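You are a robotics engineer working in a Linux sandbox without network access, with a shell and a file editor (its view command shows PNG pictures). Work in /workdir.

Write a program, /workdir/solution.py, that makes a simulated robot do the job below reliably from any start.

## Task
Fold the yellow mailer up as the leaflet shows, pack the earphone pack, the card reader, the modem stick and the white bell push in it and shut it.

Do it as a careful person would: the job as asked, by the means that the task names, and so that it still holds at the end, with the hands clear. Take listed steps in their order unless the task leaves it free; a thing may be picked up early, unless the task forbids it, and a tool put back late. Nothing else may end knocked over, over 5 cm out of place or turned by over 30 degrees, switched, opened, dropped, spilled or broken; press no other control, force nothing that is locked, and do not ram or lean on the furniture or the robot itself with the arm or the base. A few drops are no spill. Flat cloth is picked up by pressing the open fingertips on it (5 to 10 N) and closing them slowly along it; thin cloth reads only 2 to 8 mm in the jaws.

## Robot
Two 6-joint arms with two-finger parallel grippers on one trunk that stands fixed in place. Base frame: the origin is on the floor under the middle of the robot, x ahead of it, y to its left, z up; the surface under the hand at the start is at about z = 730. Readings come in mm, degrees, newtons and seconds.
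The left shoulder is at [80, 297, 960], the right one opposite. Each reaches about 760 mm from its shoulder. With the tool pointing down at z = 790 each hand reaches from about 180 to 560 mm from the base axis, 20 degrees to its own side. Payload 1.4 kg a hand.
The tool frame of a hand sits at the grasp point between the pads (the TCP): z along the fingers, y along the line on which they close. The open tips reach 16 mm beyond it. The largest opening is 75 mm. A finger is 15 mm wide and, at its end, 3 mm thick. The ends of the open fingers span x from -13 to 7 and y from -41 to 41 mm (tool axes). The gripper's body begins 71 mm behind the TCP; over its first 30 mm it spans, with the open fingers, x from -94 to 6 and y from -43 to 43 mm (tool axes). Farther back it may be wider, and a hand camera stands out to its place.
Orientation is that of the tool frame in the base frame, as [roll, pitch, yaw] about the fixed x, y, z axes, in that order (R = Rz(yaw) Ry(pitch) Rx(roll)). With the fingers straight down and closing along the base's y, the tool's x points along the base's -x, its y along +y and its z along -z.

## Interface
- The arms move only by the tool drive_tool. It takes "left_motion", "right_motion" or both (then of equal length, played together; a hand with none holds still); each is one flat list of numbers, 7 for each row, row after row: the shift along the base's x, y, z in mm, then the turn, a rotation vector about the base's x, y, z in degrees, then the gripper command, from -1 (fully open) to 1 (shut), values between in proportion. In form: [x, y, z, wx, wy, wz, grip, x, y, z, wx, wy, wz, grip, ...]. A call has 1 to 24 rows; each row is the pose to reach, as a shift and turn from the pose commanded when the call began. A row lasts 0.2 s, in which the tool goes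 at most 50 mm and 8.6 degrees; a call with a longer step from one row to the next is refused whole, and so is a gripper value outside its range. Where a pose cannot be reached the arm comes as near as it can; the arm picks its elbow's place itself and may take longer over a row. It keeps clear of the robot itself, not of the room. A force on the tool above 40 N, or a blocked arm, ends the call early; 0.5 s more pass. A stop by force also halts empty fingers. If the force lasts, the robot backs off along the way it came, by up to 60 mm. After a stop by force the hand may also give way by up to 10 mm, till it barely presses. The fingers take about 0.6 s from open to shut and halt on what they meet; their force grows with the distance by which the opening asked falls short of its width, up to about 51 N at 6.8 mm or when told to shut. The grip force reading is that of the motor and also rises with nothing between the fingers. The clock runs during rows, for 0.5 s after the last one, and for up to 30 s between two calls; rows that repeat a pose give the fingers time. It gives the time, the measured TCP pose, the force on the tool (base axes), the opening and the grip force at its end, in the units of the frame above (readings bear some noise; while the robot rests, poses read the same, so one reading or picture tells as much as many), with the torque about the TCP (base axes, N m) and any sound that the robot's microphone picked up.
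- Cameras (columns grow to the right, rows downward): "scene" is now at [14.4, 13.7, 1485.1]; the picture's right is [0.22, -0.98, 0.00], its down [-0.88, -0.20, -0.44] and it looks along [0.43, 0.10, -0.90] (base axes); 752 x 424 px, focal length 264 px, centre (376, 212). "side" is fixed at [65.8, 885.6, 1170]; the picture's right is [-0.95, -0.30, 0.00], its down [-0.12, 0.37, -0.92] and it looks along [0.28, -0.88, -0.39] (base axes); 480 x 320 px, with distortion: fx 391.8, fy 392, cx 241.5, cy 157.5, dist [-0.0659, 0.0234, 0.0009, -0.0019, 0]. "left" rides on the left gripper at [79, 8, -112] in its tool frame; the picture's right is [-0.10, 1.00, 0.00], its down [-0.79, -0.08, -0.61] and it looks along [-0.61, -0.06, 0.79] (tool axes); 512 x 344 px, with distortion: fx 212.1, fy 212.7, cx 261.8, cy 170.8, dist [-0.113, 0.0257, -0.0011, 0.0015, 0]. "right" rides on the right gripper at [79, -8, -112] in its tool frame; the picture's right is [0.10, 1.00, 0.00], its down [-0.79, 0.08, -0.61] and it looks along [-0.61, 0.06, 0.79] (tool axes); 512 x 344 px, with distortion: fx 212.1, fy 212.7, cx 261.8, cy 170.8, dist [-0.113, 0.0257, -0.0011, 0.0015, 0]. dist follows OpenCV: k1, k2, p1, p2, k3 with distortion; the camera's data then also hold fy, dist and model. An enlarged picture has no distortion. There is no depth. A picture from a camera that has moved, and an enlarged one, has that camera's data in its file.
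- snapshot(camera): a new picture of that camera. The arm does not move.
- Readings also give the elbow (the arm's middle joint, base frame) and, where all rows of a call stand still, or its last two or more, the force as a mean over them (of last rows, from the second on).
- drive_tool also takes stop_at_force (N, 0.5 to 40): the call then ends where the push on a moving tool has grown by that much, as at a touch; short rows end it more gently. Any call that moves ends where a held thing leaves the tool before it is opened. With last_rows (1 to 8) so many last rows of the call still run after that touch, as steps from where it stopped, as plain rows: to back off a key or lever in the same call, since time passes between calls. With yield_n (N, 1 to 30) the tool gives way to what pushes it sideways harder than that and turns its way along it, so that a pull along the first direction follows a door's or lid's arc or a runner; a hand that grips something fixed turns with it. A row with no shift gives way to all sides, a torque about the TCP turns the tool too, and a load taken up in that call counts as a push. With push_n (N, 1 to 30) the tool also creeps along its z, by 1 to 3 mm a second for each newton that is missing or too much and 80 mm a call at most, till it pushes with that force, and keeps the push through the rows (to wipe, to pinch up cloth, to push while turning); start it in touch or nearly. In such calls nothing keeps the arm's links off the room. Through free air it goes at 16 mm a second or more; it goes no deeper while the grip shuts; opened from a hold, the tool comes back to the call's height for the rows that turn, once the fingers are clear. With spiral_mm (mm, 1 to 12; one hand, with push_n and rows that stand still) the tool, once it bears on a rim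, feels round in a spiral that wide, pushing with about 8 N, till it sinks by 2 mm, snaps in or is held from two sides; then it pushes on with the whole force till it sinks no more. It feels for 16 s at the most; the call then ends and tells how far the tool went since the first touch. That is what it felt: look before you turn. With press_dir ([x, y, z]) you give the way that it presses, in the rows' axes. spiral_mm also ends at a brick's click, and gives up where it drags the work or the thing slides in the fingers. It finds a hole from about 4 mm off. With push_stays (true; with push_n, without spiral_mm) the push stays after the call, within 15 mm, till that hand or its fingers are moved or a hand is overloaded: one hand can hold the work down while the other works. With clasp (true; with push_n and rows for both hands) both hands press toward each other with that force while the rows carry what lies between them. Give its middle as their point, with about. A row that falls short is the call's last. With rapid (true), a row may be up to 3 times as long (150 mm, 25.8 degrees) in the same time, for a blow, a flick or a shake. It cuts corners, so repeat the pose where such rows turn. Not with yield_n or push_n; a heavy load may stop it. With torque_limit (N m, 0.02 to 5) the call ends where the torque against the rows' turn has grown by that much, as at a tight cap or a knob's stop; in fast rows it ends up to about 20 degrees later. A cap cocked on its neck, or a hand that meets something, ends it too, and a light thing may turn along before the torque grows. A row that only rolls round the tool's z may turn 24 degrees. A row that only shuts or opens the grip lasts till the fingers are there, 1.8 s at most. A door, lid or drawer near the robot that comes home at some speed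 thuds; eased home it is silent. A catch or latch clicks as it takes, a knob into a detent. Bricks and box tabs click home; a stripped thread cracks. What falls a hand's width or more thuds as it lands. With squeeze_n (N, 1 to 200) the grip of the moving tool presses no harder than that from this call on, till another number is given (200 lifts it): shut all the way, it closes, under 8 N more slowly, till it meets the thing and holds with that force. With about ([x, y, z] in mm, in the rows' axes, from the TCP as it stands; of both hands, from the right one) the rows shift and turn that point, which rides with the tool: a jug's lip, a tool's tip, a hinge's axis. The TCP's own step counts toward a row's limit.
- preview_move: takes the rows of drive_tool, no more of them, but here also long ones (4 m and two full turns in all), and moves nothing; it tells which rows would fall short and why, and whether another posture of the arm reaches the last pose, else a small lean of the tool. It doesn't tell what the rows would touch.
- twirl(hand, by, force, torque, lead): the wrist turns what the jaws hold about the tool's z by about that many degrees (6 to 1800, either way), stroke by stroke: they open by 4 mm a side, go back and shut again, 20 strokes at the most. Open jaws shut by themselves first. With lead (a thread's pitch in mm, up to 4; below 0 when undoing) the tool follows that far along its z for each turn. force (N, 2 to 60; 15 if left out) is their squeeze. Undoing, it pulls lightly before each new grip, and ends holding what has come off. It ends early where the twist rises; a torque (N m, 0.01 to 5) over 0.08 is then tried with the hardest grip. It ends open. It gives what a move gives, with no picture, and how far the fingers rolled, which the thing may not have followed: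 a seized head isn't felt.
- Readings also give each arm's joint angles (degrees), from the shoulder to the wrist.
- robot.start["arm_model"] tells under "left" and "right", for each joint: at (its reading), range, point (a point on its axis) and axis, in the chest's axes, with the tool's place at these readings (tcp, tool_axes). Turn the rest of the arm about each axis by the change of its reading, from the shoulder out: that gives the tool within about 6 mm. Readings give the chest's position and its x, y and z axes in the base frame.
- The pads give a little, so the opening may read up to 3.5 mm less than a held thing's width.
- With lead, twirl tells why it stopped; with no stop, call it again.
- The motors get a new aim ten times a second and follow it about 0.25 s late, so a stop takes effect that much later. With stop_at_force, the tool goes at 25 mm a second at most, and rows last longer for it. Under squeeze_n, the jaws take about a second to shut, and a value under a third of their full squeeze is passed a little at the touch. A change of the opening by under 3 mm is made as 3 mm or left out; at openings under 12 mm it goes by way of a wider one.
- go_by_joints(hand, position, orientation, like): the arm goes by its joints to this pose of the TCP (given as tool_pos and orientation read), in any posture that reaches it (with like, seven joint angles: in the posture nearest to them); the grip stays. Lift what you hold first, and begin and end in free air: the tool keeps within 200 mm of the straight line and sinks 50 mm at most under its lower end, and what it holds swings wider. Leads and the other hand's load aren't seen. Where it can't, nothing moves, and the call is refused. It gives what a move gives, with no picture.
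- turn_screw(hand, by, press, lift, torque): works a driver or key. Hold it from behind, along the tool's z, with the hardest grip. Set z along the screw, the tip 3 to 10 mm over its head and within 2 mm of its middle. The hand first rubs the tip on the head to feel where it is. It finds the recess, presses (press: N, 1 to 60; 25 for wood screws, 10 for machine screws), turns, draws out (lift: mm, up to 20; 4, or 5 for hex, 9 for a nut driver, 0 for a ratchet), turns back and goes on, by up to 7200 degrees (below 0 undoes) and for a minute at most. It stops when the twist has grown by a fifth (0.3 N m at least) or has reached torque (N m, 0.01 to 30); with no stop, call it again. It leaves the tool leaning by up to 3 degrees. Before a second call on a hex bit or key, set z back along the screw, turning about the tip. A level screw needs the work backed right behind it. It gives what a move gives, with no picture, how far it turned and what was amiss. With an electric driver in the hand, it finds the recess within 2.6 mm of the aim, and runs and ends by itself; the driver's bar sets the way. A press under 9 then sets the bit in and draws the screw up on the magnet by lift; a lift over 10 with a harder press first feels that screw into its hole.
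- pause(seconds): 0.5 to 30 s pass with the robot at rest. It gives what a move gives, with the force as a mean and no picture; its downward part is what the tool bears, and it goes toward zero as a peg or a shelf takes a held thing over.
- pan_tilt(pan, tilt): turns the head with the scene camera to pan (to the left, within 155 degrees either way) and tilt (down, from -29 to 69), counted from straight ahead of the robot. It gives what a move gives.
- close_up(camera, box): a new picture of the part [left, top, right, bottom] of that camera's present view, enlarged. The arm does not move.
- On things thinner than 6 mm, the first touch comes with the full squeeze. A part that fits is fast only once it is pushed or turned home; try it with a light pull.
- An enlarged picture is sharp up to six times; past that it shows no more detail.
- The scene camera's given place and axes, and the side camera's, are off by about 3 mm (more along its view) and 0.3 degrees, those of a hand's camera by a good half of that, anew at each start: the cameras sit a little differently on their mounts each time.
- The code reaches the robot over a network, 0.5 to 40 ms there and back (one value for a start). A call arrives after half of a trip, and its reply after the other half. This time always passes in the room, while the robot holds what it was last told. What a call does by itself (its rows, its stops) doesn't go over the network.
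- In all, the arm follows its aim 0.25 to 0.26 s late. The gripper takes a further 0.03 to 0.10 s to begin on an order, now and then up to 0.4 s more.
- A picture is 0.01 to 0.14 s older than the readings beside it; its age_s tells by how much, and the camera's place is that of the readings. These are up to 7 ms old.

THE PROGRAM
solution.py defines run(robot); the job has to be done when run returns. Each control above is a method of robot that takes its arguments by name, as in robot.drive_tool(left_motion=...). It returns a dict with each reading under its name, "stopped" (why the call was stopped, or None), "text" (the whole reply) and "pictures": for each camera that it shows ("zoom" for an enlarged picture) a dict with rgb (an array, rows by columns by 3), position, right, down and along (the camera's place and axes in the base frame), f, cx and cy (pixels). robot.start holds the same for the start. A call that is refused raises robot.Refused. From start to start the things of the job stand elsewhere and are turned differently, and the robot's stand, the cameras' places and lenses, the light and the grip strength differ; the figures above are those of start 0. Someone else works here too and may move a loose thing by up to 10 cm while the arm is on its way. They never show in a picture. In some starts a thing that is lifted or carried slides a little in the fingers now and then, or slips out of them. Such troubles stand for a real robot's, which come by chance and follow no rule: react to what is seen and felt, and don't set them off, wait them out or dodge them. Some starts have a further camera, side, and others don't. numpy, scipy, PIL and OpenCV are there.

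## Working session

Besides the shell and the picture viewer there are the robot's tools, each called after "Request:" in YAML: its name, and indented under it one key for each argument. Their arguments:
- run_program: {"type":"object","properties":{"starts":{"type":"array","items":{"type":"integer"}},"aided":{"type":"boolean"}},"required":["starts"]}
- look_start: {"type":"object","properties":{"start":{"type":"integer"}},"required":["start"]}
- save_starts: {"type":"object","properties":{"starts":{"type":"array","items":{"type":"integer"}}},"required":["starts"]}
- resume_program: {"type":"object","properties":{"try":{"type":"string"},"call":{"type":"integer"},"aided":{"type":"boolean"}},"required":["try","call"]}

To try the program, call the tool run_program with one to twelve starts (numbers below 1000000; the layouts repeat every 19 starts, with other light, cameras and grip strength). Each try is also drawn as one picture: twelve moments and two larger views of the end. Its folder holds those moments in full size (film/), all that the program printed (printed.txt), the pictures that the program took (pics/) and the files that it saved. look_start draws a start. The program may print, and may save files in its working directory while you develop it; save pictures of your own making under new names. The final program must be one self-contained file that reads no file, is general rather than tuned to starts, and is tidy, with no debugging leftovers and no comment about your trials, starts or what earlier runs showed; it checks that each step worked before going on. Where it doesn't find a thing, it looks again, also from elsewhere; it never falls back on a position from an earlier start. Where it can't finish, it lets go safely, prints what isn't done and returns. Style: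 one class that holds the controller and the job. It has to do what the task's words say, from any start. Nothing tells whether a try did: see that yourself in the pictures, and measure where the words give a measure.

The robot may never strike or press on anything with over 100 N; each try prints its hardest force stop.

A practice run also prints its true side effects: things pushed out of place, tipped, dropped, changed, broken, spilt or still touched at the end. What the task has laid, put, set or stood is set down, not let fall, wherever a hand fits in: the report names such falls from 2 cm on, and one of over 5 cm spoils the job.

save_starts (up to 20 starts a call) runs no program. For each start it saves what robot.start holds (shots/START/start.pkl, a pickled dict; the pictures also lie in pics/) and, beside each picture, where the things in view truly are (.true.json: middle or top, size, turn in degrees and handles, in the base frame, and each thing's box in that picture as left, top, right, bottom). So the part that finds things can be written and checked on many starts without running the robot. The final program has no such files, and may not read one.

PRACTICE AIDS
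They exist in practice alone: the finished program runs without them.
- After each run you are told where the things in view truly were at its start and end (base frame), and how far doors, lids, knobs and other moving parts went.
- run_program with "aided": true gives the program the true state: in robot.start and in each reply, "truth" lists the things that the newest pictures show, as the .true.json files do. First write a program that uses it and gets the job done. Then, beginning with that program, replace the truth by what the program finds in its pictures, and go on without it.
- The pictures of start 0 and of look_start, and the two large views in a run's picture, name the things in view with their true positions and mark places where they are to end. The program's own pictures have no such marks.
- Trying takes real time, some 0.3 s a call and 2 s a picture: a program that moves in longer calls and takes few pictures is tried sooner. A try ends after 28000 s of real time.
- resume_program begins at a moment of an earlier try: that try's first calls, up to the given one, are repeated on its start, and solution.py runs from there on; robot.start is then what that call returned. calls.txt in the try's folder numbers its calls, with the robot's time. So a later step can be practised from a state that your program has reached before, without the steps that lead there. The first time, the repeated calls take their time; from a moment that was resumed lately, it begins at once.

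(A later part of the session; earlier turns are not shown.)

```bash
cd /workdir && cat src/1_motion.py src/2_vision.py
```

```text
class MailerJob:
    def __init__(self, robot):
        self.robot = robot
        self.now = robot.start
        self.pose = np.zeros(3)
        self.angles = {name: 0.0 for name, panel in PANELS.items() if panel.parent}
        self.scene = None
        self.scene_error = np.zeros(6)
        self.arm = {hand: np.zeros(len(ARM_PRIOR)) for hand in HANDS}
        self.aims, self.ordered, self.joints, self.slack = {}, {}, {}, {}
        self.adrift = set()
        self.carrying = False
        self.clicks = 0
        self.room = 595.0
        for hand in HANDS:
            self.take_reading(hand)

    # ------------------------------------------------------------------ moving the arms

    def call(self, control, **arguments):
        reply = getattr(self.robot, control)(**arguments)
        if 'left_tool_pos' in reply:
            self.now = reply
        self.clicks += str(reply.get('heard')).count('click')
        return reply

    def read_joints(self, hand):
        return np.delete(self.now[hand + '_joint angles'], 2)

    def read_tool(self, hand):
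        turn = Rotation.from_euler('xyz', self.now[hand + '_orientation'], degrees=True).as_matrix()
        return np.array(self.now[hand + '_tool_pos'], float), turn

    def true_tool(self, hand):
        place, turn = self.read_tool(hand)
        error = arm_errors(hand, self.read_joints(hand)) @ self.arm[hand]
        return place + error[:3], rot(error[3:]) @ turn

    def take_reading(self, hand):
        """Go on from where the hand is, as the robot does after a stop."""
        place, turn = self.true_tool(hand)
        opening = self.aims[hand].opening if hand in self.aims else FULL
        self.aims[hand] = Aim(place + turn @ [-1, 0, 16], turn, opening, 0, np.zeros(3))
        self.ordered[hand] = self.read_tool(hand)
        self.joints[hand] = self.read_joints(hand)
        self.slack[hand] = np.zeros(6)

    def aim(self, hand, point, angles, opening=0, finger=0, force=(0, 0, 0), pose=None, tilt=np.eye(3)):
        """A fingertip's place in the mailer's frame, or in the frame of another pose on the table.

        angles: the yaw, the tilt of the jaws' line and the tilt about that line. At yaw 0 the jaws close
        along y and finger 1 is the outer one; at yaw -90 they close along x and finger 1 is the far one.
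        """
        pose = self.pose if pose is None else pose
        mirror = np.diag([1, SIDE[hand], 1])
        frame = rz(pose[2]) @ mirror
        turn = frame @ tilt @ rz(angles[0]) @ rx(-angles[1]) @ ry(-angles[2]) @ DOWN @ mirror
        return Aim(frame @ point + [pose[0], pose[1], TABLE], turn, opening, SIDE[hand] * finger * opening / 2, frame @ force)

    def tip(self, hand, finger=0):
        """Where that fingertip is now, in the same terms."""
        place, turn = self.true_tool(hand)
        point = place + turn @ [-1, SIDE[hand] * finger * self.now[hand + '_opening'] / 2, 16]
        return rz(-self.pose[2]) @ (point - [self.pose[0], self.pose[1], TABLE]) * [1, SIDE[hand], 1]

    def miss(self, hand):
        """The way from where the aimed fingertip is to where it should be."""
        place, turn = self.true_tool(hand)
        return self.aims[hand].point - place - turn @ [-1, self.aims[hand].shift, 16]

    def order(self, hand, aim):
        """The pose to command so that the soft, sticking arm really comes to the aim and pushes as asked."""
        tip = np.array([-1, aim.shift, 16])
        error = arm_errors(hand, self.joints[hand]) @ self.arm[hand]
        rotation = rot(-error[3:]) @ aim.rotation
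        joints = inverse(hand, aim.point - error[:3] + (rotation - aim.rotation) @ tip, rotation, tip, self.joints[hand])
        at, turn, points, axes = chain(hand, joints)
        joints = joints + np.degrees(np.cross(axes, at + turn @ tip - points) @ aim.force / 1000 / STIFFNESS)
        self.slack[hand] = np.clip(self.slack[hand] + (joints - self.joints[hand]) / 0.2, -1, 1)
        self.joints[hand] = joints = np.clip(joints, JOINT_LOW, JOINT_HIGH)
        return chain(hand, joints + self.slack[hand] * STICTION)[:2]

    def move(self, paths, speed=1.0, wait=0, **options):
        """Take each hand through its aims, the hands in step with each other."""
        paths = {hand: [path] if isinstance(path, Aim) else path for hand, path in paths.items()}
        rows = {hand: [] for hand in paths}
        for index in range(max(len(path) for path in paths.values())):
            legs = {hand: (self.aims[hand], path[min(index, len(path) - 1)]) for hand, path in paths.items()}
            count = int(np.ceil(max(max(np.linalg.norm(b.point - a.point) / 30, np.linalg.norm(b.force - a.force) / 8,
                                        np.linalg.norm(rotvec(b.rotation @ a.rotation.T)) / 6, 0.01)
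                                    for a, b in legs.values()) / speed))
            for hand, (a, b) in legs.items():
                for part in np.linspace(0, 1, count + 1)[1:]:
                    aim = between(a, b, part)
                    rows[hand].append((*self.order(hand, aim), np.clip(aim.opening, 0, FULL)))
                self.aims[hand] = b
        self.drive({hand: path + path[-1:] * wait for hand, path in rows.items()}, **options)

    def drive(self, rows, **options):
        """Play rows of commanded poses. Card that springs out of the jaws is no reason to leave off."""
        resumed = 0
        while any(rows.values()):
            motions, played = {}, 24
            for hand, path in rows.items():
                place, turn = self.ordered[hand]
                motions[hand + '_motion'] = [float(value) for at, to, opening in path[:played]
                                             for value in (*(at - place), *rotvec(to @ turn.T), 1 - 2 * opening / FULL)]
                self.ordered[hand] = path[:played][-1][:2]
            reply = self.call('drive_tool', **motions, rapid='push_n' not in options, **options)
            stop = reply['stopped'] or any('out of reach' in key for key in reply) and 'a pose was out of reach'
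            if stop:
                self.adrift.update(HANDS)
                if 'left the tool' not in stop or self.carrying or resumed > 3:
                    for hand in HANDS:
                        self.take_reading(hand)
                    raise Unfinished(stop)
                count, row = max(map(len, rows.values())), re.search(r'row (\d+)', stop)
                rows = {hand: rows.get(hand, [(*self.ordered[hand], self.aims[hand].opening)] * count) for hand in HANDS}
                self.ordered = {hand: self.read_tool(hand) for hand in HANDS}
                played, resumed = min(int(row[1]), count) - 1 if row else 0, resumed + 1
            rows = {hand: path[played:] for hand, path in rows.items()}

    def parked(self, hand):
        return self.aim(hand, (300, 400, 170), (0, 0, 10), FULL, pose=np.zeros(3))

    def rest_exactly(self, hand):
        """Park by an absolute move, which also settles what the robot takes as its commanded pose."""
        aim = self.parked(hand)
        place, turn = self.order(hand, aim)
        self.call('go_by_joints', hand=hand, position=place.tolist(),
                  orientation=Rotation.from_matrix(turn).as_euler('xyz', degrees=True).tolist())
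        self.aims[hand], self.ordered[hand] = aim, (place, turn)
        self.adrift.discard(hand)

    # ------------------------------------------------------------------ seeing

    @staticmethod
    def with_colours(picture):
        picture = {key: np.array(value) if isinstance(value, list) else value for key, value in picture.items()}
        smooth = cv2.GaussianBlur(picture['rgb'].astype(np.float32), (0, 0), 0.7)
        yellow = (smooth[..., 0] + smooth[..., 1]) / 2 - smooth[..., 2]
        return {**picture, 'smooth': smooth, 'yellow': yellow, 'chroma': yellow / (smooth.mean(2) + 12), 'value': smooth.max(2)}

    def snapshot(self, camera):
        return self.with_colours(self.call('snapshot', camera=camera)['pictures'][camera])

    def enlarged(self, points):
        """A close picture from the head of the part of the table that holds these points."""
        pixels = project(self.scene, points)
        size = np.array(self.scene['rgb'].shape[1::-1])
        half = size * min(0.5, np.max(np.ptp(pixels, axis=0) / 2 / size))
        middle = np.clip((pixels.min(0) + pixels.max(0)) / 2, half, size - half)
        box = np.r_[middle - half, middle + half].round().astype(int).tolist()
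        picture = self.with_colours(self.call('close_up', camera='scene', box=box)['pictures']['zoom'])
        return displaced(picture, self.scene_error, picture['position'])

    @staticmethod
    def from_above(picture, layer, xs, ys, height):
        grid = np.stack([*np.meshgrid(xs, ys, indexing='ij'), np.full((len(xs), len(ys)), TABLE + height)], -1)
        return sample(picture[layer], project(picture, grid))

    def find_blank(self, picture):
        """The flat blank's rough pose, by matching its shape with what is yellow."""
        cell, half = 5.0, 66
        xs, ys = np.arange(-250, 1000, cell), np.arange(-700, 700, cell)
        chroma, value = (np.nan_to_num(self.from_above(picture, layer, xs, ys, CARD)) for layer in ('chroma', 'value'))
        seen = np.where((chroma > 0.42) & (value > 90), 1, np.where(value > 70, -1, -0.2)).astype(np.float32)
        found = []
        for yaw in range(-90, 91, 3):
            shape = np.zeros((2 * half + 1,) * 2, np.uint8)
            for panel in PANELS.values():
                corners = panel.outline @ rz(yaw)[:2, :2].T / cell + half
                cv2.fillPoly(shape, [(corners[:, ::-1] * 16).astype(np.int32)], 1, shift=4)
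            template = 2 * shape.astype(np.float32) - cv2.dilate(shape, np.ones((9, 9), np.uint8))
            _, score, _, (column, row) = cv2.minMaxLoc(cv2.matchTemplate(seen, template, cv2.TM_CCORR))
            found.append((score / shape.sum(), xs[row + half], ys[column + half], yaw))
        score, *pose = max(found)
        return np.array(pose) if score > 0.5 else None

    @staticmethod
    def yellow_edges(picture, pixels, normals, reach):
        """How far along each normal the yellow ends, and whether it does."""
        steps = np.arange(-reach - 3, reach + 3.01, 0.5)
        lines = pixels[:, None] + steps[None, :, None] * normals[:, None]
        yellow, chroma, value = (sample(picture[layer], lines) for layer in ('yellow', 'chroma', 'value'))
        slope, steps = np.nan_to_num(yellow[:, 5:-7] - yellow[:, 7:-5]), steps[6:-6]
        border = (chroma[:, :-12] > 0.42) & (chroma[:, 12:] < 0.25) & (value[:, 12:] > 0.35 * value[:, :-12])
        score = np.where(border, slope, 0) * np.exp(-0.5 * (steps / (reach + 1)) ** 2)
        best, rows = score.argmax(1), np.arange(len(pixels))
        found = (score[rows, best] > 8) & (best > 0) & (best < len(steps) - 1)
        best = np.clip(best, 1, len(steps) - 2)
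        before, peak, after = (slope[rows, best + k] for k in (-1, 0, 1))
        fine = np.clip((before - after) / 2 / np.minimum(before - 2 * peak + after, -1e-6), -1, 1)
        return steps[best] + fine / 2, found

    def fit_flat(self, picture, model, spread, reaches):
        """Fit the flat blank's edge. model(x) gives the camera and the pose; returns x, its information, the points met."""
        edge = blank_rim(5)
        points, outward = np.c_[edge[:, :2], np.full(len(edge), CARD)], np.c_[edge[:, 2:], np.zeros(len(edge))]

        def pixels(x, shift=0):
            camera, pose = model(x)
            return project(camera, (points + shift) @ rz(pose[2]).T + [pose[0], pose[1], TABLE])

        x, prior = np.zeros(len(spread)), np.diag(np.array(spread, float) ** -2)
        for reach in reaches:
            at = pixels(x)
            normals = (pixels(x, np.cross([0, 0, 1], outward)) - at)[:, ::-1] * [1, -1]
            normals *= (np.sign(np.sum((pixels(x, outward) - at) * normals, 1)) / np.linalg.norm(normals, axis=1))[:, None]
            gaps, found = self.yellow_edges(picture, at, normals, reach)
            jacobian = np.stack([np.sum((pixels(x + 0.05 * e) - at) * normals, 1) / 0.05 for e in np.eye(len(x))], 1)[found]
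            gaps, step = gaps[found], np.zeros(len(x))
            for _ in range(6):
                weights = 1 / (1 + ((gaps - jacobian @ step) / (0.2 * reach + 0.2)) ** 2) / (0.25 * reach + 0.5) ** 2
                information = jacobian.T @ (jacobian * weights[:, None]) + prior
                step = np.linalg.solve(information, jacobian.T @ (weights * gaps) - prior @ x)
            x = x + step
        return x, information, int(np.sum(np.abs(gaps - jacobian @ step) < 1))

    def survey(self):
        """Find the flat blank and make it the mark that the head camera is trued by."""
        for pan, tilt in ((0, 62), (15, 55), (-15, 55)):
            self.call('pan_tilt', pan=pan, tilt=tilt)
            self.scene, self.scene_error = self.snapshot('scene'), np.zeros(6)
            rough = self.find_blank(self.scene)
            if rough is None:
                continue
            edge = blank_rim(20)
            picture = self.enlarged(np.c_[edge[:, :2] + 30 * edge[:, 2:], np.zeros(len(edge))] @ rz(rough[2]).T
                                    + [rough[0], rough[1], TABLE])
            x, _, met = self.fit_flat(picture, lambda x: (displaced(picture, x[3:], picture['position']), rough + x[:3]),
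                                      [30, 30, 10, 3, 3, 4, 0.4, 0.4, 0.4], (16, 10, 6, 4, 2, 2))
            if met > 120:
                self.pose, self.scene_error = rough + x[:3], x[3:]
                return
        raise Unfinished('the mailer was not found')

    def calibrate(self):
        """Learn from the hand cameras' views of the flat blank where the hands really are."""
        views = [((330, 50, 60), (-90, 0, 35)), ((400, 90, 60), (0, 10, 30)), ((440, 70, 90), (-70, 10, 20)),
                 ((350, 60, 70), (-30, -10, 0)), ((300, 230, 70), (-50, 0, 10)), ((380, 200, 70), (-15, 45, 30)),
                 ((470, 220, 80), (-100, -10, 25)), ((290, 210, 90), (-5, 12, 0))]
        seen = {hand: [] for hand in HANDS}
        middle = np.array([0, self.pose[1] / 2, 0])
        for index in range(len(views)):
            self.move({hand: self.aim(hand, *views[(index + 4 * (hand == RIGHT)) % len(views)], FULL, pose=middle)
                       for hand in HANDS}, speed=2, wait=1)
            for hand in HANDS:
                picture, joints, place = self.snapshot(hand), self.read_joints(hand), self.read_tool(hand)[0]
                errors = arm_errors(hand, joints, camera=True)
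                guess = errors @ self.arm[hand]
                x, information, met = self.fit_flat(picture, lambda x: (displaced(picture, guess + x, place), self.pose),
                                                    [15] * 3 + [5] * 3, (30, 20, 12, 8, 5, 3, 2, 2))
                self.note('view', hand, index, guess + x, x, met)
                if met > 50:
                    noise = 0.3 * np.linalg.inv(information) + np.diag([1.0] * 3 + [0.25] * 3) ** 2
                    seen[hand].append((errors, guess + x, np.linalg.inv(noise)))
                    self.arm[hand] = self.fit_arm(seen[hand])
        for hand in HANDS:
            if len(seen[hand]) < 4:
                raise Unfinished(f'the {hand} hand camera does not show the mailer')

    @staticmethod
    def fit_arm(views):
        weights = np.ones(len(views))
        for _ in range(5):
            normal = sum(k * a.T @ w @ a for k, (a, y, w) in zip(weights, views)) + np.diag(ARM_PRIOR ** -2.0)
            fit = np.linalg.solve(normal, sum(k * a.T @ w @ y for k, (a, y, w) in zip(weights, views)))
            weights = [1 / (1 + (y - a @ fit) @ w @ (y - a @ fit) / 30) for a, y, w in views]
        return fit


    @staticmethod
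    def with_kinds(picture):
        """Sort the pixels by what they show of the mailer."""
        red, green, _ = np.moveaxis(picture['smooth'], 2, 0)
        face = (picture['chroma'] > 0.6) & (green > 0.55 * red)
        step = cv2.morphologyEx(np.log(picture['value'] + 20), cv2.MORPH_GRADIENT, np.ones((3, 3))) > 0.13
        dull = (picture['chroma'] > -0.03) | (picture['value'] < 45)
        near = cv2.dilate(face.astype(np.uint8), np.ones((9, 9))) > 0
        kinds = np.select([face & step, face, dull & near], [STEP, FACE, CUT], BARE).astype(np.uint8)
        cv2.fillPoly(kinds, [project(picture, OWN_BODY).astype(np.int32)], HIDDEN)
        return {**picture, 'kinds': kinds}

    def fit_mailer(self, picture):
        """The pose and the fold angles that explain the picture best. What is hidden stays as expected."""
        expected = {**dict(zip(('x', 'y', 'yaw'), self.pose)), **self.angles}

        def cost(state):
            surprise = sum(np.log1p(((state[name] - angle) / 6) ** 2) for name, angle in self.angles.items())
            return misfit(picture, (state['x'], state['y'], state['yaw']), state) + 15 * surprise

        def jump(state, changes):
            return min([state] + [state | change for change in changes], key=cost)

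        def descend(state, ways, steps):
            least = cost(state)
            for step, way, sign in itertools.product(steps, ways, (1, -1)):
                while True:
                    tried = state | {name: state[name] + sign * step * part for name, part in way.items()}
                    if tried['lid'] > 93 or (value := cost(tried)) >= least:
                        break
                    state, least = tried, value
            return state

        def loose(state):
            folded = [hand for hand in HANDS if state[f'{hand} outer'] > 30]
            sprung = [f'{hand} {part}' for hand in folded for part in ('outer', 'inner') if state[f'{hand} outer'] < 80]
            ears = [f'{hand} {wall} ear' for hand in HANDS for wall in ('front', 'back') if hand not in folded]
            return ['lid', 'flap', 'left wing', 'right wing'] if not sprung + ears else ['back', 'front', 'lid', *sprung, *ears]

        state, shifts = expected, [{'x': 1}, {'y': 1}, {'yaw': 0.5}]
        for steps in ((24, 12, 6, 3), (4, 2), (2, 1, 0.5)):
            state = descend(state, shifts, steps)
            for hand in HANDS:
                if expected[f'{hand} top']:
                    state = jump(state, side_states(hand))
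            for name in loose(state):
                state = jump(state, [{name: angle} for angle in range(0, 106, 3) if not name.endswith(('outer', 'inner'))])
            if 'flap' in loose(state):
                state = jump(state, [{'lid': lid, 'flap': flap} for lid in range(0, 91, 6) for flap in range(0, 91, 10)])
                trades = [{'lid': 1, 'flap': 2}, {'lid': 1, 'flap': -2}, {'x': 1, 'lid': 0.5}]
            else:
                trades = [{'back': 1, 'lid': -1.4}, {'x': 1, 'front': -1, 'back': 0.3}]
            state = descend(state, shifts + [{name: 1} for name in loose(state)] + trades, steps[-3:])
        doubt = cost(state) / (np.sum(picture['kinds'] == FACE) + 1)
        return np.array([state.pop(name) for name in ('x', 'y', 'yaw')]), state, doubt

    def look(self):
        """See how the mailer lies and how far each of its flaps is folded."""
        for margin in (55, 160, 55):
            corners = np.vstack([PANELS[name].outline @ turn[:, :2].T + shift
                                 for name, (turn, shift) in panel_frames(self.pose, self.angles).items()])
            picture = self.enlarged(np.vstack([corners + margin * (X + Y), corners - margin * (X + Y)]))
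            pose, self.angles, doubt = self.fit_mailer(self.with_kinds(picture))
            moved, self.pose = np.linalg.norm(pose - self.pose), pose
            if moved < 50 and doubt < 0.25:
                return
```

```bash
cd /workdir && cat src/3_hands.py src/4_walls.py
```

```text
    # ------------------------------------------------------------------ ways of handling card

    @staticmethod
    def raised(aim, height):
        return aim._replace(point=aim.point + height * Z, force=np.zeros(3))

    @staticmethod
    def backed_off(aim, distance):
        return aim._replace(point=aim.point - distance * aim.rotation[:, 2], force=np.zeros(3))

    @staticmethod
    def above(aim, distance):
        """Backed off along the fingers, but no nearer to the robot's own body."""
        way = np.maximum(-distance * aim.rotation[:, 2], [0, -np.inf, 0])
        return aim._replace(point=aim.point + way, force=np.zeros(3))

    def standing_on(self, aim):
        """The aim raised so that the lowest corner of the fingertips, not their middle, comes to its height."""
        return self.raised(aim, 6.5 * abs(aim.rotation[2, 0]) + (aim.opening / 2 + 3) * abs(aim.rotation[2, 1]))

    def settle(self, *hands, within=3, most=5):
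        """Lean harder toward the aims until the fingertips have got there, as seen from above."""
        given = {hand: self.aims[hand].force for hand in hands}
        for _ in range(4):
            misses = {hand: self.miss(hand) * [1, 1, 0] for hand in hands}
            if max(np.linalg.norm(miss) for miss in misses.values()) < within:
                break
            self.move({hand: self.aims[hand]._replace(
                force=np.clip(self.aims[hand].force + 0.25 * miss, given[hand] - most, given[hand] + most))
                for hand, miss in misses.items()}, speed=0.3)

    def press(self, aims, push):
        """Come down gently and press toward the table."""
        self.move({hand: [self.above(aim, 110), self.above(aim, 30), self.raised(aim, 10)]
                   for hand, aim in aims.items()}, speed=2)
        self.move({hand: self.raised(aim, -2) for hand, aim in aims.items()}, speed=0.2)
        self.move({hand: aim._replace(force=-push * Z) for hand, aim in aims.items()}, speed=0.6)

    def hold(self, hand, x, y, angles, opening=0):
        self.press({hand: self.standing_on(self.aim(hand, (x, y, CARD), angles, opening))}, 19)
        self.st(hand, 'hold')

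    def braced(self, hand, path, holding):
        """Paths for both hands: one works, and the other pushes back from where it holds the mailer."""
        return {hand: path, OTHER[hand]: [holding._replace(force=holding.force - 0.75 * aim.force * [1, 1, 0]) for aim in path]}

    def let_go(self, *hands):
        aims = {hand: self.aims[hand] for hand in hands}
        self.move({hand: [aim._replace(force=aim.force * part) for part in (0.5, 0.2)]
                   + [self.raised(aim, 6), self.above(aim, 30), self.above(aim, 110)] for hand, aim in aims.items()})

    def shut_on_card(self, hand, aim):
        self.move({hand: aim._replace(opening=0)}, wait=4)
        if self.now[hand + '_opening'] < 1:
            raise Unfinished('the fingers closed beside the card')

    def pinch(self, hand, aim):
        """Come along a wall from its free edge and take it by its faces."""
        aim = aim._replace(opening=36)
        self.move({hand: [self.above(aim, 130), self.backed_off(aim, 55)]}, speed=2)
        self.move({hand: aim})
        self.shut_on_card(hand, aim)

    def unpinch(self, hand):
        aim = self.raised(self.aims[hand], 0)
        self.move({hand: aim}, speed=0.5)
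        self.move({hand: aim._replace(opening=30)}, wait=2)
        self.move({hand: [self.backed_off(self.aims[hand], 50), self.above(self.aims[hand], 100)]})

    def crease(self, hand, fold, keys, push, opening=0, finger=0):
        """Fold a flap right over with a fingertip, keep it there until the crease has set, and let it come back.

        keys: rows of the fold's angle, the fingertip's distance from the crease and the hand's three angles.
        """
        keys = np.array(keys, float)

        def aim(angle, lead=(0, 0)):
            radius, *angles = (np.interp(angle, keys[:, 0], column) for column in keys.T[1:])
            point, along, inward = on_flap(fold, angle, radius)
            return self.aim(hand, point, angles, opening, finger, lead[0] * along + lead[1] * inward)

        first, last = keys[[0, -1], 0]
        self.move({hand: [self.above(aim(first), 110), self.above(aim(first), 40)]}, speed=2)
        self.move({hand: aim(first)})
        lead, wanted = np.array([0, push], float), first + 25
        for _ in range(16):
            self.move({hand: aim(wanted, lead)}, speed=0.7)
            out, up = np.array([fold.outward, fold.up]) @ (self.tip(hand, finger) - fold.point)
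            radius = np.hypot(out, up)
            angle = (np.degrees(np.arctan2(up, out) + CARD / 2 / radius) + 90) % 360 - 90
            if angle > last - 3:
                break
            miss = np.array([np.interp(wanted, keys[:, 0], keys[:, 1]) - radius, radius * np.radians(wanted - angle)])
            lead, wanted = np.clip(lead + 0.12 * miss, [-3, 0], [3, 2 * push + 2]), min(angle + 20, last + 2)
        self.st(hand, 'creased %.0f r%.0f %s' % (angle, radius, lead), finger)
        self.call('pause', seconds=6)
        self.move({hand: [aim(angle) for angle in np.linspace(last, last / 2 - 8, 6)]}, speed=0.8)
        self.move({hand: self.backed_off(self.aims[hand], 100)}, speed=1.5)

    def park(self, *hands):
        self.move({hand: self.parked(hand) for hand in hands}, speed=2)
        for hand in self.adrift.intersection(hands):
            self.rest_exactly(hand)

    def clear_hands(self):
        """Let go of the mailer wherever the hands are, and take them away."""
        for hand in sorted(HANDS, key=lambda hand: -self.true_tool(hand)[0][2]):
            aim = self.aims[hand]
            aim = aim._replace(opening=max(aim.opening, 24))
            for path in ([self.raised(aim, 2)] * 3 + [self.above(aim, 45)], self.raised(self.above(aim, 70), 60)):
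                with contextlib.suppress(Unfinished):
                    self.move({hand: path}, squeeze_n=200)
        self.park(*HANDS)

    def until(self, done, step, what, tries=3):
        """Do a step, and do it again if the camera does not show that it has worked."""
        for _ in range(tries):
            if done():
                return
            try:
                step()
                self.park(*HANDS)
            except Unfinished as trouble:
                print(f'{what}: {trouble}')
                self.clear_hands()
            self.look()
        if not done():
            raise Unfinished(f'{what} did not work')

    # ------------------------------------------------------------------ the front and back walls and their ears

    def slide(self, pose):
        """Carry the flat blank over the table, with a fingertip in the notch at each side of its waist."""
        start = self.pose

        def spot(hand, part):
            x, y, yaw = start + part * (pose - start)
            return (rz(yaw) @ [132, 119 * SIDE[hand], 0] + [x, y, 1]) * [1, SIDE[hand], 1]

        def aim(hand, part, drag=0):
            way = unit(spot(hand, part + 0.1) - spot(hand, part))
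            lean = 12 * unit(spot(hand, 1) - spot(hand, 0))[0]
            return self.aim(hand, spot(hand, part), (-90, lean, 5), force=drag * way - 4 * Z, pose=np.zeros(3))

        self.press({hand: aim(hand, 0) for hand in HANDS}, 4)
        self.st(LEFT, 'landed'); self.st(RIGHT, 'landed')
        self.adrift.update(HANDS)
        self.move({hand: [aim(hand, part, 5) for part in np.linspace(0, 1, 5)] for hand in HANDS}, speed=0.16, push_n=2)
        self.pose = pose
        self.st(LEFT, 'slid'); self.st(RIGHT, 'slid')
        self.settle(*HANDS, within=5)
        self.st(LEFT, 'settled'); self.st(RIGHT, 'settled')
        self.let_go(*HANDS)

    def lay_out(self):
        """Bring the blank to where a hand gets at its front edge. Where the table is short, it has to lie aslant."""
        def nearest(yaw):
            return 232 + 134 * cos(yaw) - 7 * sin(abs(yaw))

        def depth(yaw):
            return 297 * cos(yaw) + 72 * sin(abs(yaw))

        def placed():
            x, y, yaw = self.pose
            return nearest(yaw) - 10 < x < min(420, self.room + 12 - depth(yaw)) and abs(y) < 85

        x, y, yaw = self.pose
        self.room = max(self.room, x + depth(yaw))
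        yaw = np.copysign(next((a for a in np.arange(abs(yaw), 50) if nearest(a) + depth(a) <= self.room), 50), yaw)
        goal = np.array([np.clip(x, nearest(yaw), 395), np.clip(y, -60, 60), yaw])
        self.until(placed, lambda: self.slide(goal), 'laying out the blank', 4)

    def pry_front(self, hand, push):
        """Lift the front edge by the grip of a pad on it, so far that the back crease keeps it off the table."""
        def aim(angle, out=0, push=0, lift=0):
            point, along, inward = on_flap(base_fold(80), angle, 185.8 + out)
            return self.aim(hand, point, (-90, -4 - 0.7 * angle, 0), 65, -1, lift * inward - push * along)

        def caught():
            return np.linalg.norm(self.tip(hand, -1) - base_fold(80).point) > 170

        holding = self.aims[OTHER[hand]]
        self.move({hand: [self.raised(aim(0, -10), 100), self.raised(aim(0, 8), 12)]}, speed=2)
        self.move({hand: [aim(0, 8), aim(0, 8, 0, -3)]}, speed=0.3)
        self.st(hand, 'table', -1)
        self.move(self.braced(hand, [aim(0, 0, 6, -4)], holding), speed=0.3)
        for down in (8, 12, 16, 20):
            self.move(self.braced(hand, [aim(0, 0, 6, -down)], holding), speed=0.3)
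            self.st(hand, 'down %d' % down, -1)
            if self.tip(hand, -1)[2] < 0.3:
                break
        self.move(self.braced(hand, [aim(0, 0, push, -down)], holding), speed=0.35, wait=1)
        self.st(hand, 'pushed %d' % push, -1)
        for path, speed in (([aim(0, 0, push, -2), aim(1, 0, push), aim(5, 0, push, 1), aim(12, 0, push, 1.5)], 0.17),
                            ([aim(angle, 0, push, 1.5) for angle in (20, 27, 34)], 0.2)):
            self.move(self.braced(hand, path, holding), speed=speed)
            self.st(hand, 'lift', -1)
            if not caught():
                self.move(self.braced(hand, [self.raised(self.aims[hand], 30)], holding))
                raise Unfinished('the edge slipped off the finger')
        self.move(self.braced(hand, [aim(26, 0, 0.8 * push), aim(18, 0, 0.5 * push), aim(13, 0, 1), aim(11, 14)], holding),
                  speed=0.5)
        self.st(hand, 'off', -1)

    def on_front(self, hand, base, wall, push=0, y=45, pose=None):
        """A pinch on the front wall, with the base swung up about the back crease and the wall at this angle to the table."""
        hinge = on_flap(base_fold(y), base, 123, -CARD / 2)[0]
        point = on_flap(Fold(hinge, -X, Z), wall, 35, -CARD / 2)[0]
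        return self.aim(hand, point, (-90, wall - 90, 20), force=-push * Z, pose=pose)

    def lift_front(self, hand, push):
        """Get a finger under the front edge, take the front wall by its faces and stand it up."""
        def hook(angle, tilt, depth, opening, push=0, out=0):
            point, along, inward = on_flap(base_fold(76), angle, 185.8 + out)
            aim = self.aim(hand, point, (-90, -tilt, 20), opening, -1, push * (cos(tilt) * X + sin(tilt) * Z))
            return self.backed_off(aim, -depth)._replace(force=aim.force)

        self.hold(OTHER[hand], 108, 25, (-90, 12, 35))
        if self.angles['back'] < 7:
            self.pry_front(hand, push)
        else:
            self.move({hand: [self.raised(hook(12, 20, 16, 45), 90), self.raised(hook(12, 20, 16, 45, out=14), 40)]}, speed=2)
        self.move({hand: [hook(12, 20, 16, 45, out=14), hook(5.5, 20, 16, 45, out=14), hook(5.5, 20, 16, 45),
                          hook(6.5, 20, 16, 45, 2.5)]}, speed=0.6)
        self.st(hand, 'hook', -1)
        self.move({hand: [hook(13, 32, 20, 36, 3), hook(20, 44, 25, 28, 3), hook(27, 54, 29, 20, 2.5)]}, speed=0.6)
        self.st(hand, 'shelf', -1)
        self.shut_on_card(hand, self.on_front(hand, 26, 34, -2, 66))
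        self.st(hand, 'pinched')
        self.angles.update(front=50, back=10)
        self.move({hand: [self.on_front(hand, base, wall, push, 66)
                          for base, wall, push in ((23, 52, 0), (16, 70, 2), (8, 84, 3), (0, 92, 4))]}, speed=0.7)
        self.st(hand, 'stood')
        self.let_go(OTHER[hand])
        self.park(OTHER[hand])

    def carry(self, hand, pose, y):
        """Take the mailer to another pose by the pinch on its front wall."""
        start, self.pose = self.pose, np.array(pose, float)
        self.move({hand: [self.on_front(hand, 0, 90, 1, y, start + part * (self.pose - start))
                          for part in np.linspace(0, 1, 5)]}, speed=0.7)
        self.settle(hand)
        self.st(hand, 'carried')

    def start_walls(self, hand, push):
        """Break in the front crease, and the back crease by swinging the base up against the held back wall."""
        if self.angles['front'] < 35:
            self.lift_front(hand, push)
        else:
            self.pinch(hand, self.on_front(hand, 0, max(self.angles['front'], 62), 0, 66))
        self.carry(hand, (np.clip(self.room - 290, 300, WORK_POSE[0]), 0, 0), 66)
        self.hold(OTHER[hand], 108, 25, (-90, 12, 35))
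        self.move({hand: [self.on_front(hand, base, 90, 0, 66) for base in (15, 30, 45, 60, 73, 85)]}, wait=8)
        self.st(hand, 'swung')
        self.angles.update(front=58, back=35)
        self.let_go(OTHER[hand])
        self.park(OTHER[hand])
        self.move({hand: [self.on_front(hand, base, 90, 2, 66) for base in (70, 55, 40, 25, 12, 0)]})
        self.carry(hand, WORK_POSE, 66)
        self.move({hand: [self.on_front(hand, 0, wall, 3, 66) for wall in (100, 110, 110, 110, 90, 62)]})
        self.unpinch(hand)

    def crease_front(self):
        self.hold(RIGHT, 20, 60, (-90, 0, 35))
        first = min(self.angles['front'] - 25, 45)
        self.angles['front'] = 80
        self.crease(LEFT, wall_fold(-1, 50), [(first, 56, -90, -12, 20), (60, 50, -90, -12, 20), (142, 48, -90, -5, 20)], 5, 35, -1)
        self.let_go(RIGHT)

    def crease_back(self):
        """Push the back wall over by the root of a wing, where the finger is clear of the lid."""
        self.hold(RIGHT, 0, 195, (-90, 0, 35), FULL)
        first = min(self.angles['back'] - 11, 36)
        self.angles['back'] = 78
        self.crease(LEFT, wall_fold(1, 104),
                    [(first, 184, -90, 2, 45), (40, 160, -90, 4, 45), (90, 150, -90, 4, 40), (148, 150, -90, 5, 40)], 1.5, 40, 1)
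        self.let_go(RIGHT)

    def fold_ears(self, hand):
        self.hold(OTHER[hand], 0, 195, (-90, 0, 35), FULL)
        for wall, end, height, keys in (
                ('front', -1, 27, [(-25, 48, -90, 0, 50), (20, 52, -90, 0, 50), (60, 52, -90, 0, 45),
                                   (100, 46, -90, 0, 30), (156, 42, -90, 5, 15)]),
                ('back', 1, 40, [(-25, 45, -90, -10, 60), (40, 45, -90, -15, 55), (158, 42, -90, -20, 10)])):
            name = f'{hand} {wall} ear'
            if self.angles[name] < 80:
                self.angles[name] = 90
                self.crease(hand, ear_fold(end, self.angles[wall], height), keys, 1.5)
        self.let_go(OTHER[hand])

    def raise_walls(self):
        def start():
            if self.angles['front'] < 35:
                self.lay_out()
            self.mark('slid')
            self.start_walls(LEFT if self.pose[2] < 0 else RIGHT, next(pushes))

        pushes = itertools.cycle((12, 14, 11))
        self.until(lambda: self.angles['front'] > 35 and self.angles['back'] > 22, start, 'starting the walls', 7)
        self.mark('started')
        self.until(lambda: self.angles['front'] > 70, self.crease_front, 'creasing the front wall')
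        self.until(lambda: self.angles['back'] > 65, self.crease_back, 'creasing the back wall')

    def turn_in_ears(self):
        for hand in HANDS:
            self.until(lambda: min(self.angles[f'{hand} {wall} ear'] for wall in ('front', 'back')) >= 80,
                       lambda: self.fold_ears(hand), f'folding the {hand} ears')
```

```bash
cd /workdir && cat src/5_sides.py src/7_shut.py src/8_run.py dev/h.py dev/s1.py dev/s2.py mk.sh o.sh
```

```text
    # ------------------------------------------------------------------ the double side walls

    def under_side(self, hand, angle, radius, opening=0, tilt=58):
        """The upper finger behind the whole side flap, which stands at this angle."""
        part = np.clip((angle - 20) / 60, 0, 1)
        point = on_flap(SIDE_FOLD, angle, radius, 3)[0] + (8 + 7 * part) * X
        return self.aim(hand, point, (0, tilt, 28 + 7 * part), opening, -1)

    def rolling(self, hand, turn, inward=0):
        """One finger on the outer wall and one on the inner wall, which is rolled over by this angle."""
        top = min(turn, 90)
        upper = on_flap(Fold(np.array([15, 98.2 - 6.8 * sin(top), 64.8 + 6.8 * cos(top)]), Z, -Y), turn,
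                        np.interp(turn, [45, 180], [42, 52]))[0]
        _, out, up = np.array([15, 100, min(48, upper[2])]) - upper
        force = (0, -3.5 * max(cos(turn), 0) - inward, -3 * sin(turn) - 2 * (turn > 100))
        return self.aim(hand, upper, (0, np.degrees(np.arctan2(-up, out)), 35), np.hypot(out, up), -1, force)

    def on_side(self, hand, opening=0, push=0, height=20):
        """The jaws astride the double wall. At a height of 11 the palm bears on its top."""
        return self.aim(hand, (23, 95.5, height), (0, 0, 42), opening, force=-push * Z)

    def check_clamp(self, hand):
        if not 6 < self.now[hand + '_opening'] < 14:
            raise Unfinished(f'the {hand} side wall is not between the jaws')

    def lift_side(self, hand, lifting):
        """While the other hand lifts the mailer, slip a finger under the side flap, and stand the flap up."""
        holder = OTHER[hand]
        self.move({holder: [lifting(0), lifting(0.5), lifting(1)]}, speed=0.6)
        self.st(holder, 'lifted')
        beside = self.under_side(hand, 8, 155)
        self.move({hand: [self.raised(beside, 100), beside]}, speed=1.5)
        self.move({hand: self.under_side(hand, 11, 117)})
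        self.move({hand: [self.under_side(hand, 15, 116), self.under_side(hand, 20, 114)],
                   holder: [lifting(0.5), lifting(0.12)]}, speed=0.6)
        self.move({holder: [lifting(0), lifting(0)._replace(force=-10 * Z)]}, speed=0.2)
        self.st(holder, 'down')
        self.pose = self.pose - self.miss(holder) * [1, 1, 0]
        path = [self.under_side(hand, *key) for key in ((40, 112, 10), (60, 110, 35, 60), (80, 111, 60, 64), (92, 112, 70, 64))]
        return path + [self.rolling(hand, turn) for turn in (30, 42, 54)]

    def start_side(self, hand, lifting):
        """Stand a side's outer wall up and begin to roll the rest over. Returns how far it is rolled."""
        outer, top, inner = (self.angles[f'{hand} {part}'] for part in ('outer', 'top', 'inner'))
        if outer < 30:
            turn, path = 54, self.lift_side(hand, lifting)
        else:
            turn = np.clip(top + inner + 15, 54, 125)
            behind = self.aim(hand, on_flap(SIDE_FOLD, outer - 12, 48)[0] + 15 * X, (0, 60, 35), 70, 1)
            self.move({hand: [self.raised(self.backed_off(behind, 70), 70), self.backed_off(behind, 60)]}, speed=2)
            path = [behind, self.rolling(hand, 45, 5), self.rolling(hand, turn - 15, 5), self.rolling(hand, turn, 1)]
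        self.angles.update({f'{hand} outer': 51, f'{hand} top': 40, f'{hand} inner': 60})
        self.move(self.braced(hand, path, lifting(0)._replace(force=-12 * Z)), speed=0.65)
        self.st(hand, 'b%d' % turn, -1)
        return turn

    def first_side(self, hand):
        """Roll one side over its ears and keep it clamped, so that it holds the front and back walls upright."""
        helper = OTHER[hand]
        self.pinch(helper, self.on_front(helper, 0, self.angles['front']))
        turn = self.start_side(hand, lambda part: self.raised(self.on_front(helper, 20 * part, 89 + 10 * part), 10 * part))
        self.unpinch(helper)
        behind, upright = (self.aim(helper, on_flap(wall_fold(1, 104), angle, 130)[0], (-90, 4, 40), 40, 1) for angle in (56, 97))
        over = behind._replace(point=self.aims[helper].point + [0, 110 * SIDE[helper], 90])
        self.move({helper: [over, self.backed_off(behind, 110)]}, speed=2)
        self.move({helper: [behind, self.raised(between(behind, upright, 0.5), 8), upright]}, speed=0.8)
        self.st(helper, 'back', 1)
        self.move({hand: [self.rolling(hand, turn) for turn in np.linspace(turn, 170, 10)]}, speed=0.4)
        self.st(hand, 'b170', 1)
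        self.move({hand: self.on_side(hand, push=5)}, wait=6, squeeze_n=14)
        away = between(behind, upright, 0.6)
        self.move({helper: [away, self.backed_off(away, 110), over]}, speed=1.5)
        self.st(hand, 'clamped')
        self.check_clamp(hand)
        self.pinch(helper, self.on_front(helper, 0, 83, 0, 66))
        self.move({helper: self.on_front(helper, 0, 92, 8, 66)}, speed=0.4, wait=3)
        self.move({hand: self.on_side(hand)}, wait=6, squeeze_n=200)
        self.st(hand, 'squeezed')
        self.unpinch(helper)

    def second_side(self, hand):
        """Roll the other side over while the first one serves as the handle."""
        holder = OTHER[hand]
        self.pose = self.pose - self.miss(holder) * [0.3, 1, 0]
        x, _, height = self.tip(holder)
        turn = self.start_side(hand, lambda part: self.aim(holder, (x, 95.5, height + 22 * part), (0, 4 * part, 42)))
        self.move(self.braced(hand, [self.rolling(hand, turn) for turn in np.linspace(turn, 180, 11)],
                              self.aims[holder]._replace(force=-12 * Z)), speed=0.5)
        self.st(hand, 'b180', -1)
        self.move({hand: self.aim(hand, (15, 95, 13), (0, 0, 35), force=-4 * Z)}, wait=5)
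        self.st(hand, 'squeezed')
        self.check_clamp(hand)

    def seat(self, hand, clicks):
        """Press on the wall's top with the palm and ease the inner wall over the slots, until its tabs have clicked.

        Shut all the way, the jaws would take the tabs past the slots.
        """
        for opening, push in ((9.3, 12), (10.3, 14), (8.3, 16), (9.3, 18)):
            if self.clicks > clicks:
                break
            self.move({hand: [self.on_side(hand, 0, 0, 22), self.on_side(hand, 16.5, 0, 18)]}, wait=3)
            self.move({hand: self.on_side(hand, 16.5, push - 4, 11)}, speed=0.3, wait=1)
            for key in ((opening + 3.1, push - 4), (opening, push - 4), (opening, push), (opening - 3.1, push)):
                self.move({hand: self.on_side(hand, *key, 11)}, wait=4)
            self.st(hand, 'seat %d' % push)
        self.move({hand: self.on_side(hand, 0, 6, 11)}, speed=0.4)
        self.move({hand: self.on_side(hand, 13, 11, 11)}, wait=5)
        self.move({hand: self.on_side(hand, 0, 6, 11)}, wait=4)
        self.st(hand, 'home')

    def side_stands(self, hand):
        return self.angles[f'{hand} outer'] > 80 and self.angles[f'{hand} top'] + self.angles[f'{hand} inner'] > 160

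    def roll_sides(self):
        first = max(HANDS, key=lambda hand: (self.side_stands(hand), self.angles[f'{hand} outer'] < 30))
        clicks, latched = self.clicks, self.side_stands(first)
        if latched:
            self.pinch(first, self.on_side(first))
        else:
            self.first_side(first)
        clicks, latched = self.clicks, latched or self.clicks > clicks
        self.mark('first')
        self.second_side(OTHER[first])
        self.seat(OTHER[first], clicks)
        self.mark('second')
        self.seat(first, self.clicks - latched)
        self.angles.update({f'{hand} {part}': 90 for hand in HANDS for part in ('outer', 'top', 'inner')}, front=90, back=90)
        self.move({hand: self.on_side(hand, 0, 0, 15) for hand in HANDS}, speed=0.5)
        self.move({hand: self.on_side(hand, 30, 0, 15) for hand in HANDS}, wait=3)
        self.move({hand: self.aim(hand, (0, 95, 110), (0, 0, 30), 30) for hand in HANDS})

    def place_box(self, pose):
        """Carry the box to a pose unless it stands near enough."""
        def move_box():
            hand = LEFT if self.pose[1] > 0 else RIGHT
            self.pinch(hand, self.on_front(hand, 0, self.angles['front'], 0, 22))
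            self.carry(hand, pose, 22)
            self.unpinch(hand)

        self.until(lambda: np.all(np.abs(self.pose - pose) < (16, 30, 7)), move_box, 'placing the box')

    def raise_sides(self):
        def step():
            self.place_box(WORK_POSE)
            self.roll_sides()

        self.until(lambda: all(map(self.side_stands, HANDS)), step, 'rolling the side walls', 4)

    # ------------------------------------------------------------------ the lid

    def hold_box(self, hand):
        holding = self.aim(hand, (-61.5, 45, 39), (-90, 0, 42))
        self.pinch(hand, holding)
        self.move({hand: holding._replace(force=-12 * Z)}, speed=0.5)

    def fold_wing(self, hand):
        self.hold_box(OTHER[hand])
        self.angles[f'{hand} wing'] = 96
        self.crease(hand, wing_fold(self.angles['lid'], 55),
                    [(-25, 42, -90, 0, 60), (60, 42, -90, 0, 60), (120, 42, -60, 0, 60), (170, 42, -35, 0, 65)], 4)
        self.unpinch(OTHER[hand])

    def fold_flap(self):
        """Bend the tuck flap over in a pinch as far as the wrist goes, and on from there with the upper finger."""
        def pinched(angle, push):
            return self.aim(LEFT, on_flap(fold, angle, 35, -CARD / 2)[0], (-90, -lid - angle, 35), force=(push / 6, 0, -push))

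        def pushed(angle, opening, push):
            return self.aim(LEFT, on_flap(fold, angle, 36)[0], (-90, np.interp(angle, [100, 130], [-82, -65]), 35), opening, 1, -push * Z)

        lid, flap = self.angles['lid'], self.angles['flap']
        fold = flap_fold(lid, 22)
        self.hold_box(RIGHT)
        self.pinch(LEFT, pinched(flap, 0))
        self.angles['flap'] = 68
        self.move({LEFT: [pinched(angle, 4 + angle / 20) for angle in np.linspace(flap, 82 - lid, 4)]}, speed=0.6)
        self.st(LEFT, 'bent')
        for key in ((90, 0, 9), (100, 13, 9), (112, 20, 9), (124, 28, 9.5), (128, 28, 11)):
            self.move({LEFT: pushed(*key)}, speed=0.5, wait=2)
        self.st(LEFT, 'over', 1)
        self.call('pause', seconds=4)
        self.move({LEFT: [pushed(angle, 34, push) for angle, push in ((115, 6), (95, 3), (75, 0), (55, 0))]}, speed=0.6)
        self.move({LEFT: [self.backed_off(self.aims[LEFT], 45), self.aim(LEFT, (-20, 120, 240), (-90, 0, 40), FULL)]})
        self.unpinch(RIGHT)

    def astride(self, lid, flap, down, force=(0, 0, 0), play=0):
        """The jaws over the flap's crease: one fingertip on the flap, the other this far down the lid."""
        far, near = on_flap(lid_fold(45), lid, 119 - down)[0], on_flap(flap_fold(lid, 45), flap, 42)[0]
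        ahead, _, up = far - near
        middle = (near + far) / 2 + 5.6 * np.cross(unit(far - near), Y)
        return self.aim(LEFT, middle, (-90, np.degrees(np.arctan2(-up, ahead)), 60), np.hypot(ahead, up) + play, force=force)

    def on_lid(self, lid, tilt, lean, opening, push):
        aim = self.standing_on(self.aim(LEFT, on_flap(lid_fold(45), lid, 87)[0], (-90, tilt, lean)))
        return aim._replace(opening=opening, shift=opening / 2, force=-push * Z)

    def tuck(self):
        """Squeeze the flap under, bring the lid down until the flap is behind the front wall, and press the lid home."""
        lid, flap = self.angles['lid'], self.angles['flap']
        aim = self.astride(lid, flap, 25, play=20)
        self.move({LEFT: self.raised(self.backed_off(aim, 70), 40)}, speed=2)
        self.move({LEFT: [self.backed_off(aim, 30), aim]})
        self.angles.update(lid=90, flap=90)
        for key in ((lid, flap + 5, 25, (0, 0, -3)), (lid + 3, 95, 28, (-0.5, 0, -5)), (lid + 6, 115, 32, (-1.4, 0, -5)),
                    (25, 115, 32, (0, 0, -5)), (42, 115, 32, (1, 0, -4.5)), (56, 116, 32, (1, 0, -4)), (67, 116, 32, (1, 0, -4))):
            if key[0] >= lid:
                self.move({LEFT: self.astride(*key)}, speed=0.5, wait=2)
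                self.st(LEFT, 'roll%d' % key[0])
        self.st(LEFT, 'tucked')
        for key in ((74, -18, 52, 54, 3.5), (82, 0, 45, 58, 5), (90, 10, 40, 58, 8), (90, 10, 40, 58, 14)):
            self.move({LEFT: self.on_lid(*key)}, speed=0.4, wait=2)
        self.st(LEFT, 'shut', 1)
        self.let_go(LEFT)

    def shut(self):
        self.place_box(SHUTTING_POSE)
        for hand in HANDS:
            self.until(lambda: self.angles[f'{hand} wing'] > 87, lambda: self.fold_wing(hand), f'folding the {hand} wing')
        self.mark('wings')
        self.until(lambda: self.angles['flap'] > 58, self.fold_flap, 'folding the tuck flap')
        self.mark('flap')
        self.until(lambda: self.angles['lid'] > 87, self.tuck, 'tucking in the lid')

    # ------------------------------------------------------------------ the job

    def prepare(self):
        self.adrift.update(HANDS)
        self.park(*HANDS)
        self.survey()
        self.calibrate()
        self.park(*HANDS)

    def steps(self):
        return [('finding the mailer', self.prepare), ('the front and back walls', self.raise_walls),
                ('the ears', self.turn_in_ears), ('the side walls', self.raise_sides), ('shutting the lid', self.shut)]


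# ======================= dev harness =======================
import pickle,builtins,time,traceback,base64
np.set_printoptions(precision=1,suppress=True,linewidth=200)
RESUME=None
class Dev(MailerJob):
    KEEP=('pose','angles','scene_error','arm','aims','ordered','joints','slack')
    MORE=('off','A','adrift','clicks','room','latched')
    def __init__(s,robot):
        s.out=open('out.txt','w');s.n=0;s.log=[];s.marks={};s.T=robot.start.get('truth');s.t0=time.time()
        super().__init__(robot)
        if RESUME:
            d=pickle.loads(base64.b64decode(RESUME));s.n=d.pop('n');d['aims']={h:Aim(*a) for h,a in d['aims'].items()};s.__dict__.update(d)
            s.scene=s.with_colours({**d['scene'],'rgb':np.zeros((424,752,3),np.uint8)})
    def p(s,*a): builtins.print(s.n,*a,file=s.out,flush=True)
    def note(s,*a): s.log.append(dict(n=s.n,kind='note',a=a))
    def state(s):
        d={k:pickle.loads(pickle.dumps(getattr(s,k))) for k in s.KEEP+getattr(s,'MORE',()) if k!='aims' and hasattr(s,k)}
        d['aims']={h:tuple(a) for h,a in s.aims.items()};d['n']=s.n
        d['scene']=s.scene and {k:v for k,v in s.scene.items() if np.ndim(v)<2};return d
    def mark(s,name): s.marks[name]=s.state();s.p('==',name,'t=%.0f'%s.now['clock'],s.tru())
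    def call(s,control,**a):
        r=super().call(control,**a);s.n+=1
        if r.get('truth'):s.T=r['truth'];s.truth()
        s.log.append(dict(n=s.n,kind=control,camera=a.get('camera'),now={k:v for k,v in s.now.items() if k not in('pictures','text','truth','arm_model')},truth=r.get('truth'),pose=s.pose.copy(),angles=dict(s.angles),scene_error=s.scene_error.copy(),arm=dict(s.arm)))
        bad=[r[k] for k in r if 'out of reach' in k]
        if r.get('stopped') or bad:
            s.p('STOP',str(r['stopped'])[:85],str(bad)[:130])
        if r.get('heard'):s.p('HEARD',r['heard'])
        return r
    def truth(s):
        A=s.__dict__.setdefault('A',{});M=None;s.fresh=set()
        for t in s.T or []:
            if t['name']=='yellow mailer':M=t
            elif 'now' in t:k=t['name'][14:].replace('wall top','top').replace(' wall','').replace('lid wing','wing').replace('tuck ','');A[k]=t['now'];s.fresh.add(k)
        return M,A
    def tru(s):
        M,A=s.truth()
        o=f"M{[int(c) for c in M['centre']]},{M['yaw']+90:.0f},t{M.get('tilt',0):.0f} " if M else ''
        return o+' '.join(''.join(w[0] for w in k.split()[:-1])+k.split()[-1][:2]+'=%.0f'%v for k,v in sorted(A.items()) if abs(v)>.7 and k in s.fresh and not any(w in k for w in getattr(s,'mute',())))
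    def st(s,h,tag='',f=0):
        if getattr(s,'peek',0):s.snapshot(h)
        s.p(tag,h[0],s.tip(h,f),'F',(rz(-s.pose[2])@s.now[h+'_contact_force']*[1,SIDE[h],1]).round().astype(int),'o%.0f'%s.now[h+'_opening'],s.tru())
    def cheat(s):
        s.over((60,0,50),330);M,A=s.truth()
        if not hasattr(s,'off'):s.off=s.pose-[*M['centre'][:2],M['yaw']+90]
        if M:s.pose=np.array([*M['centre'][:2],M['yaw']+90])+s.off
        s.angles.update(A);s.fresh=set(A);s.p('look',s.pose,s.tru())
    def look(s): s.cheat()
    def W(s,pt): return rz(s.pose[2])@np.array(pt,float)+[*s.pose[:2],TABLE]
    def over(s,pt=(30,0,50),w=260): return s.enlarged(s.W(pt)+np.array([[0,w,0],[0,-w,0]]))
    def sidecam(s,pt=(0,0,60),w=200):
        if not hasattr(s,'sc'):s.sc=s.snapshot('side')
        c=project(s.sc,s.W(pt));a=w*s.sc['f']/((s.W(pt)-s.sc['position'])@s.sc['along']);h=np.array([a,a*2/3]);c=np.clip(c,h,[480,320]-h)
        s.call('close_up',camera='side',box=np.r_[c-h,c+h].round().astype(int).tolist())
    def save(s): pickle.dump(dict(log=s.log,marks=s.marks),open('log.pkl','wb'))
def run(robot):
    s=Dev(robot);globals()['print']=s.p
    try:
        if getattr(s,'loose',0):
            for h in HANDS:s.take_reading(h);s.rest_exactly(h)
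        experiment(s)
    except Unfinished as e: s.p('UNFINISHED',e)
    except Exception: s.p(traceback.format_exc()[-900:])
    s.p('end t=%.0f real=%.0f'%(s.now['clock'],time.time()-s.t0));s.save()
def tipcam(s,h,f,w=22):
    if not hasattr(s,'hc'):s.hc={}
    if h not in s.hc:s.hc[h]=(s.snapshot(h),s.read_tool(h))
    pic,(p,R)=s.hc[h];c=project(pic,p+R@[0,SIDE[h]*f*s.now[h+'_opening']/2,14])
    s.call('close_up',camera=h,box=np.r_[c-[w*1.5,w],c+[w*1.5,w]].round().astype(int).tolist())

def job(s,first=0,last=9):
    for i,(name,step) in list(enumerate(s.steps()))[first:last+1]:
        step();s.mark('s%d'%i)
def preview(s,h,aims):
    keep=(s.joints[h].copy(),s.slack[h].copy());p,R=s.ordered[h];rows=[]
    for a in aims:
        at,to=s.order(h,a);rows+=[float(v) for v in(*(at-p),*rotvec(to@R.T),1-2*a.opening/FULL)]
    s.joints[h],s.slack[h]=keep
    return s.robot.preview_move(**{h+'_motion':rows})['text']
def experiment(s):
    job(s,0,0);s.cheat();job(s,1)
def experiment(s):
    s.mute=('ear','inner','outer','top');s.peek=1;job(s,4,4)
#!/bin/bash
# mk.sh EXPERIMENT [RUN MARK]
cd /workdir; cat src/*.py dev/h.py dev/$1.py > solution.py
if [ -n "$2" ]; then python3 - $2 $3 $4 <<'P'
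import sys,glob,pickle,base64
d=glob.glob('/workdir/runs/'+sys.argv[1]+'*')[0];m=pickle.load(open(d+'/log.pkl','rb'))['marks'][sys.argv[2]]
if len(sys.argv)>3:m['n']=int(sys.argv[3]);m['loose']=1
open('/workdir/solution.py','a').write('RESUME=%r\n'%base64.b64encode(pickle.dumps(m)));print(d.split('/')[-1],m['n'])
P
fi
python3 -c "import solution"
#!/bin/bash
for d in $(ls -d /workdir/runs/* | tail -${1:-1}); do echo "# $(basename $d)"; cat $d/out.txt; done
```

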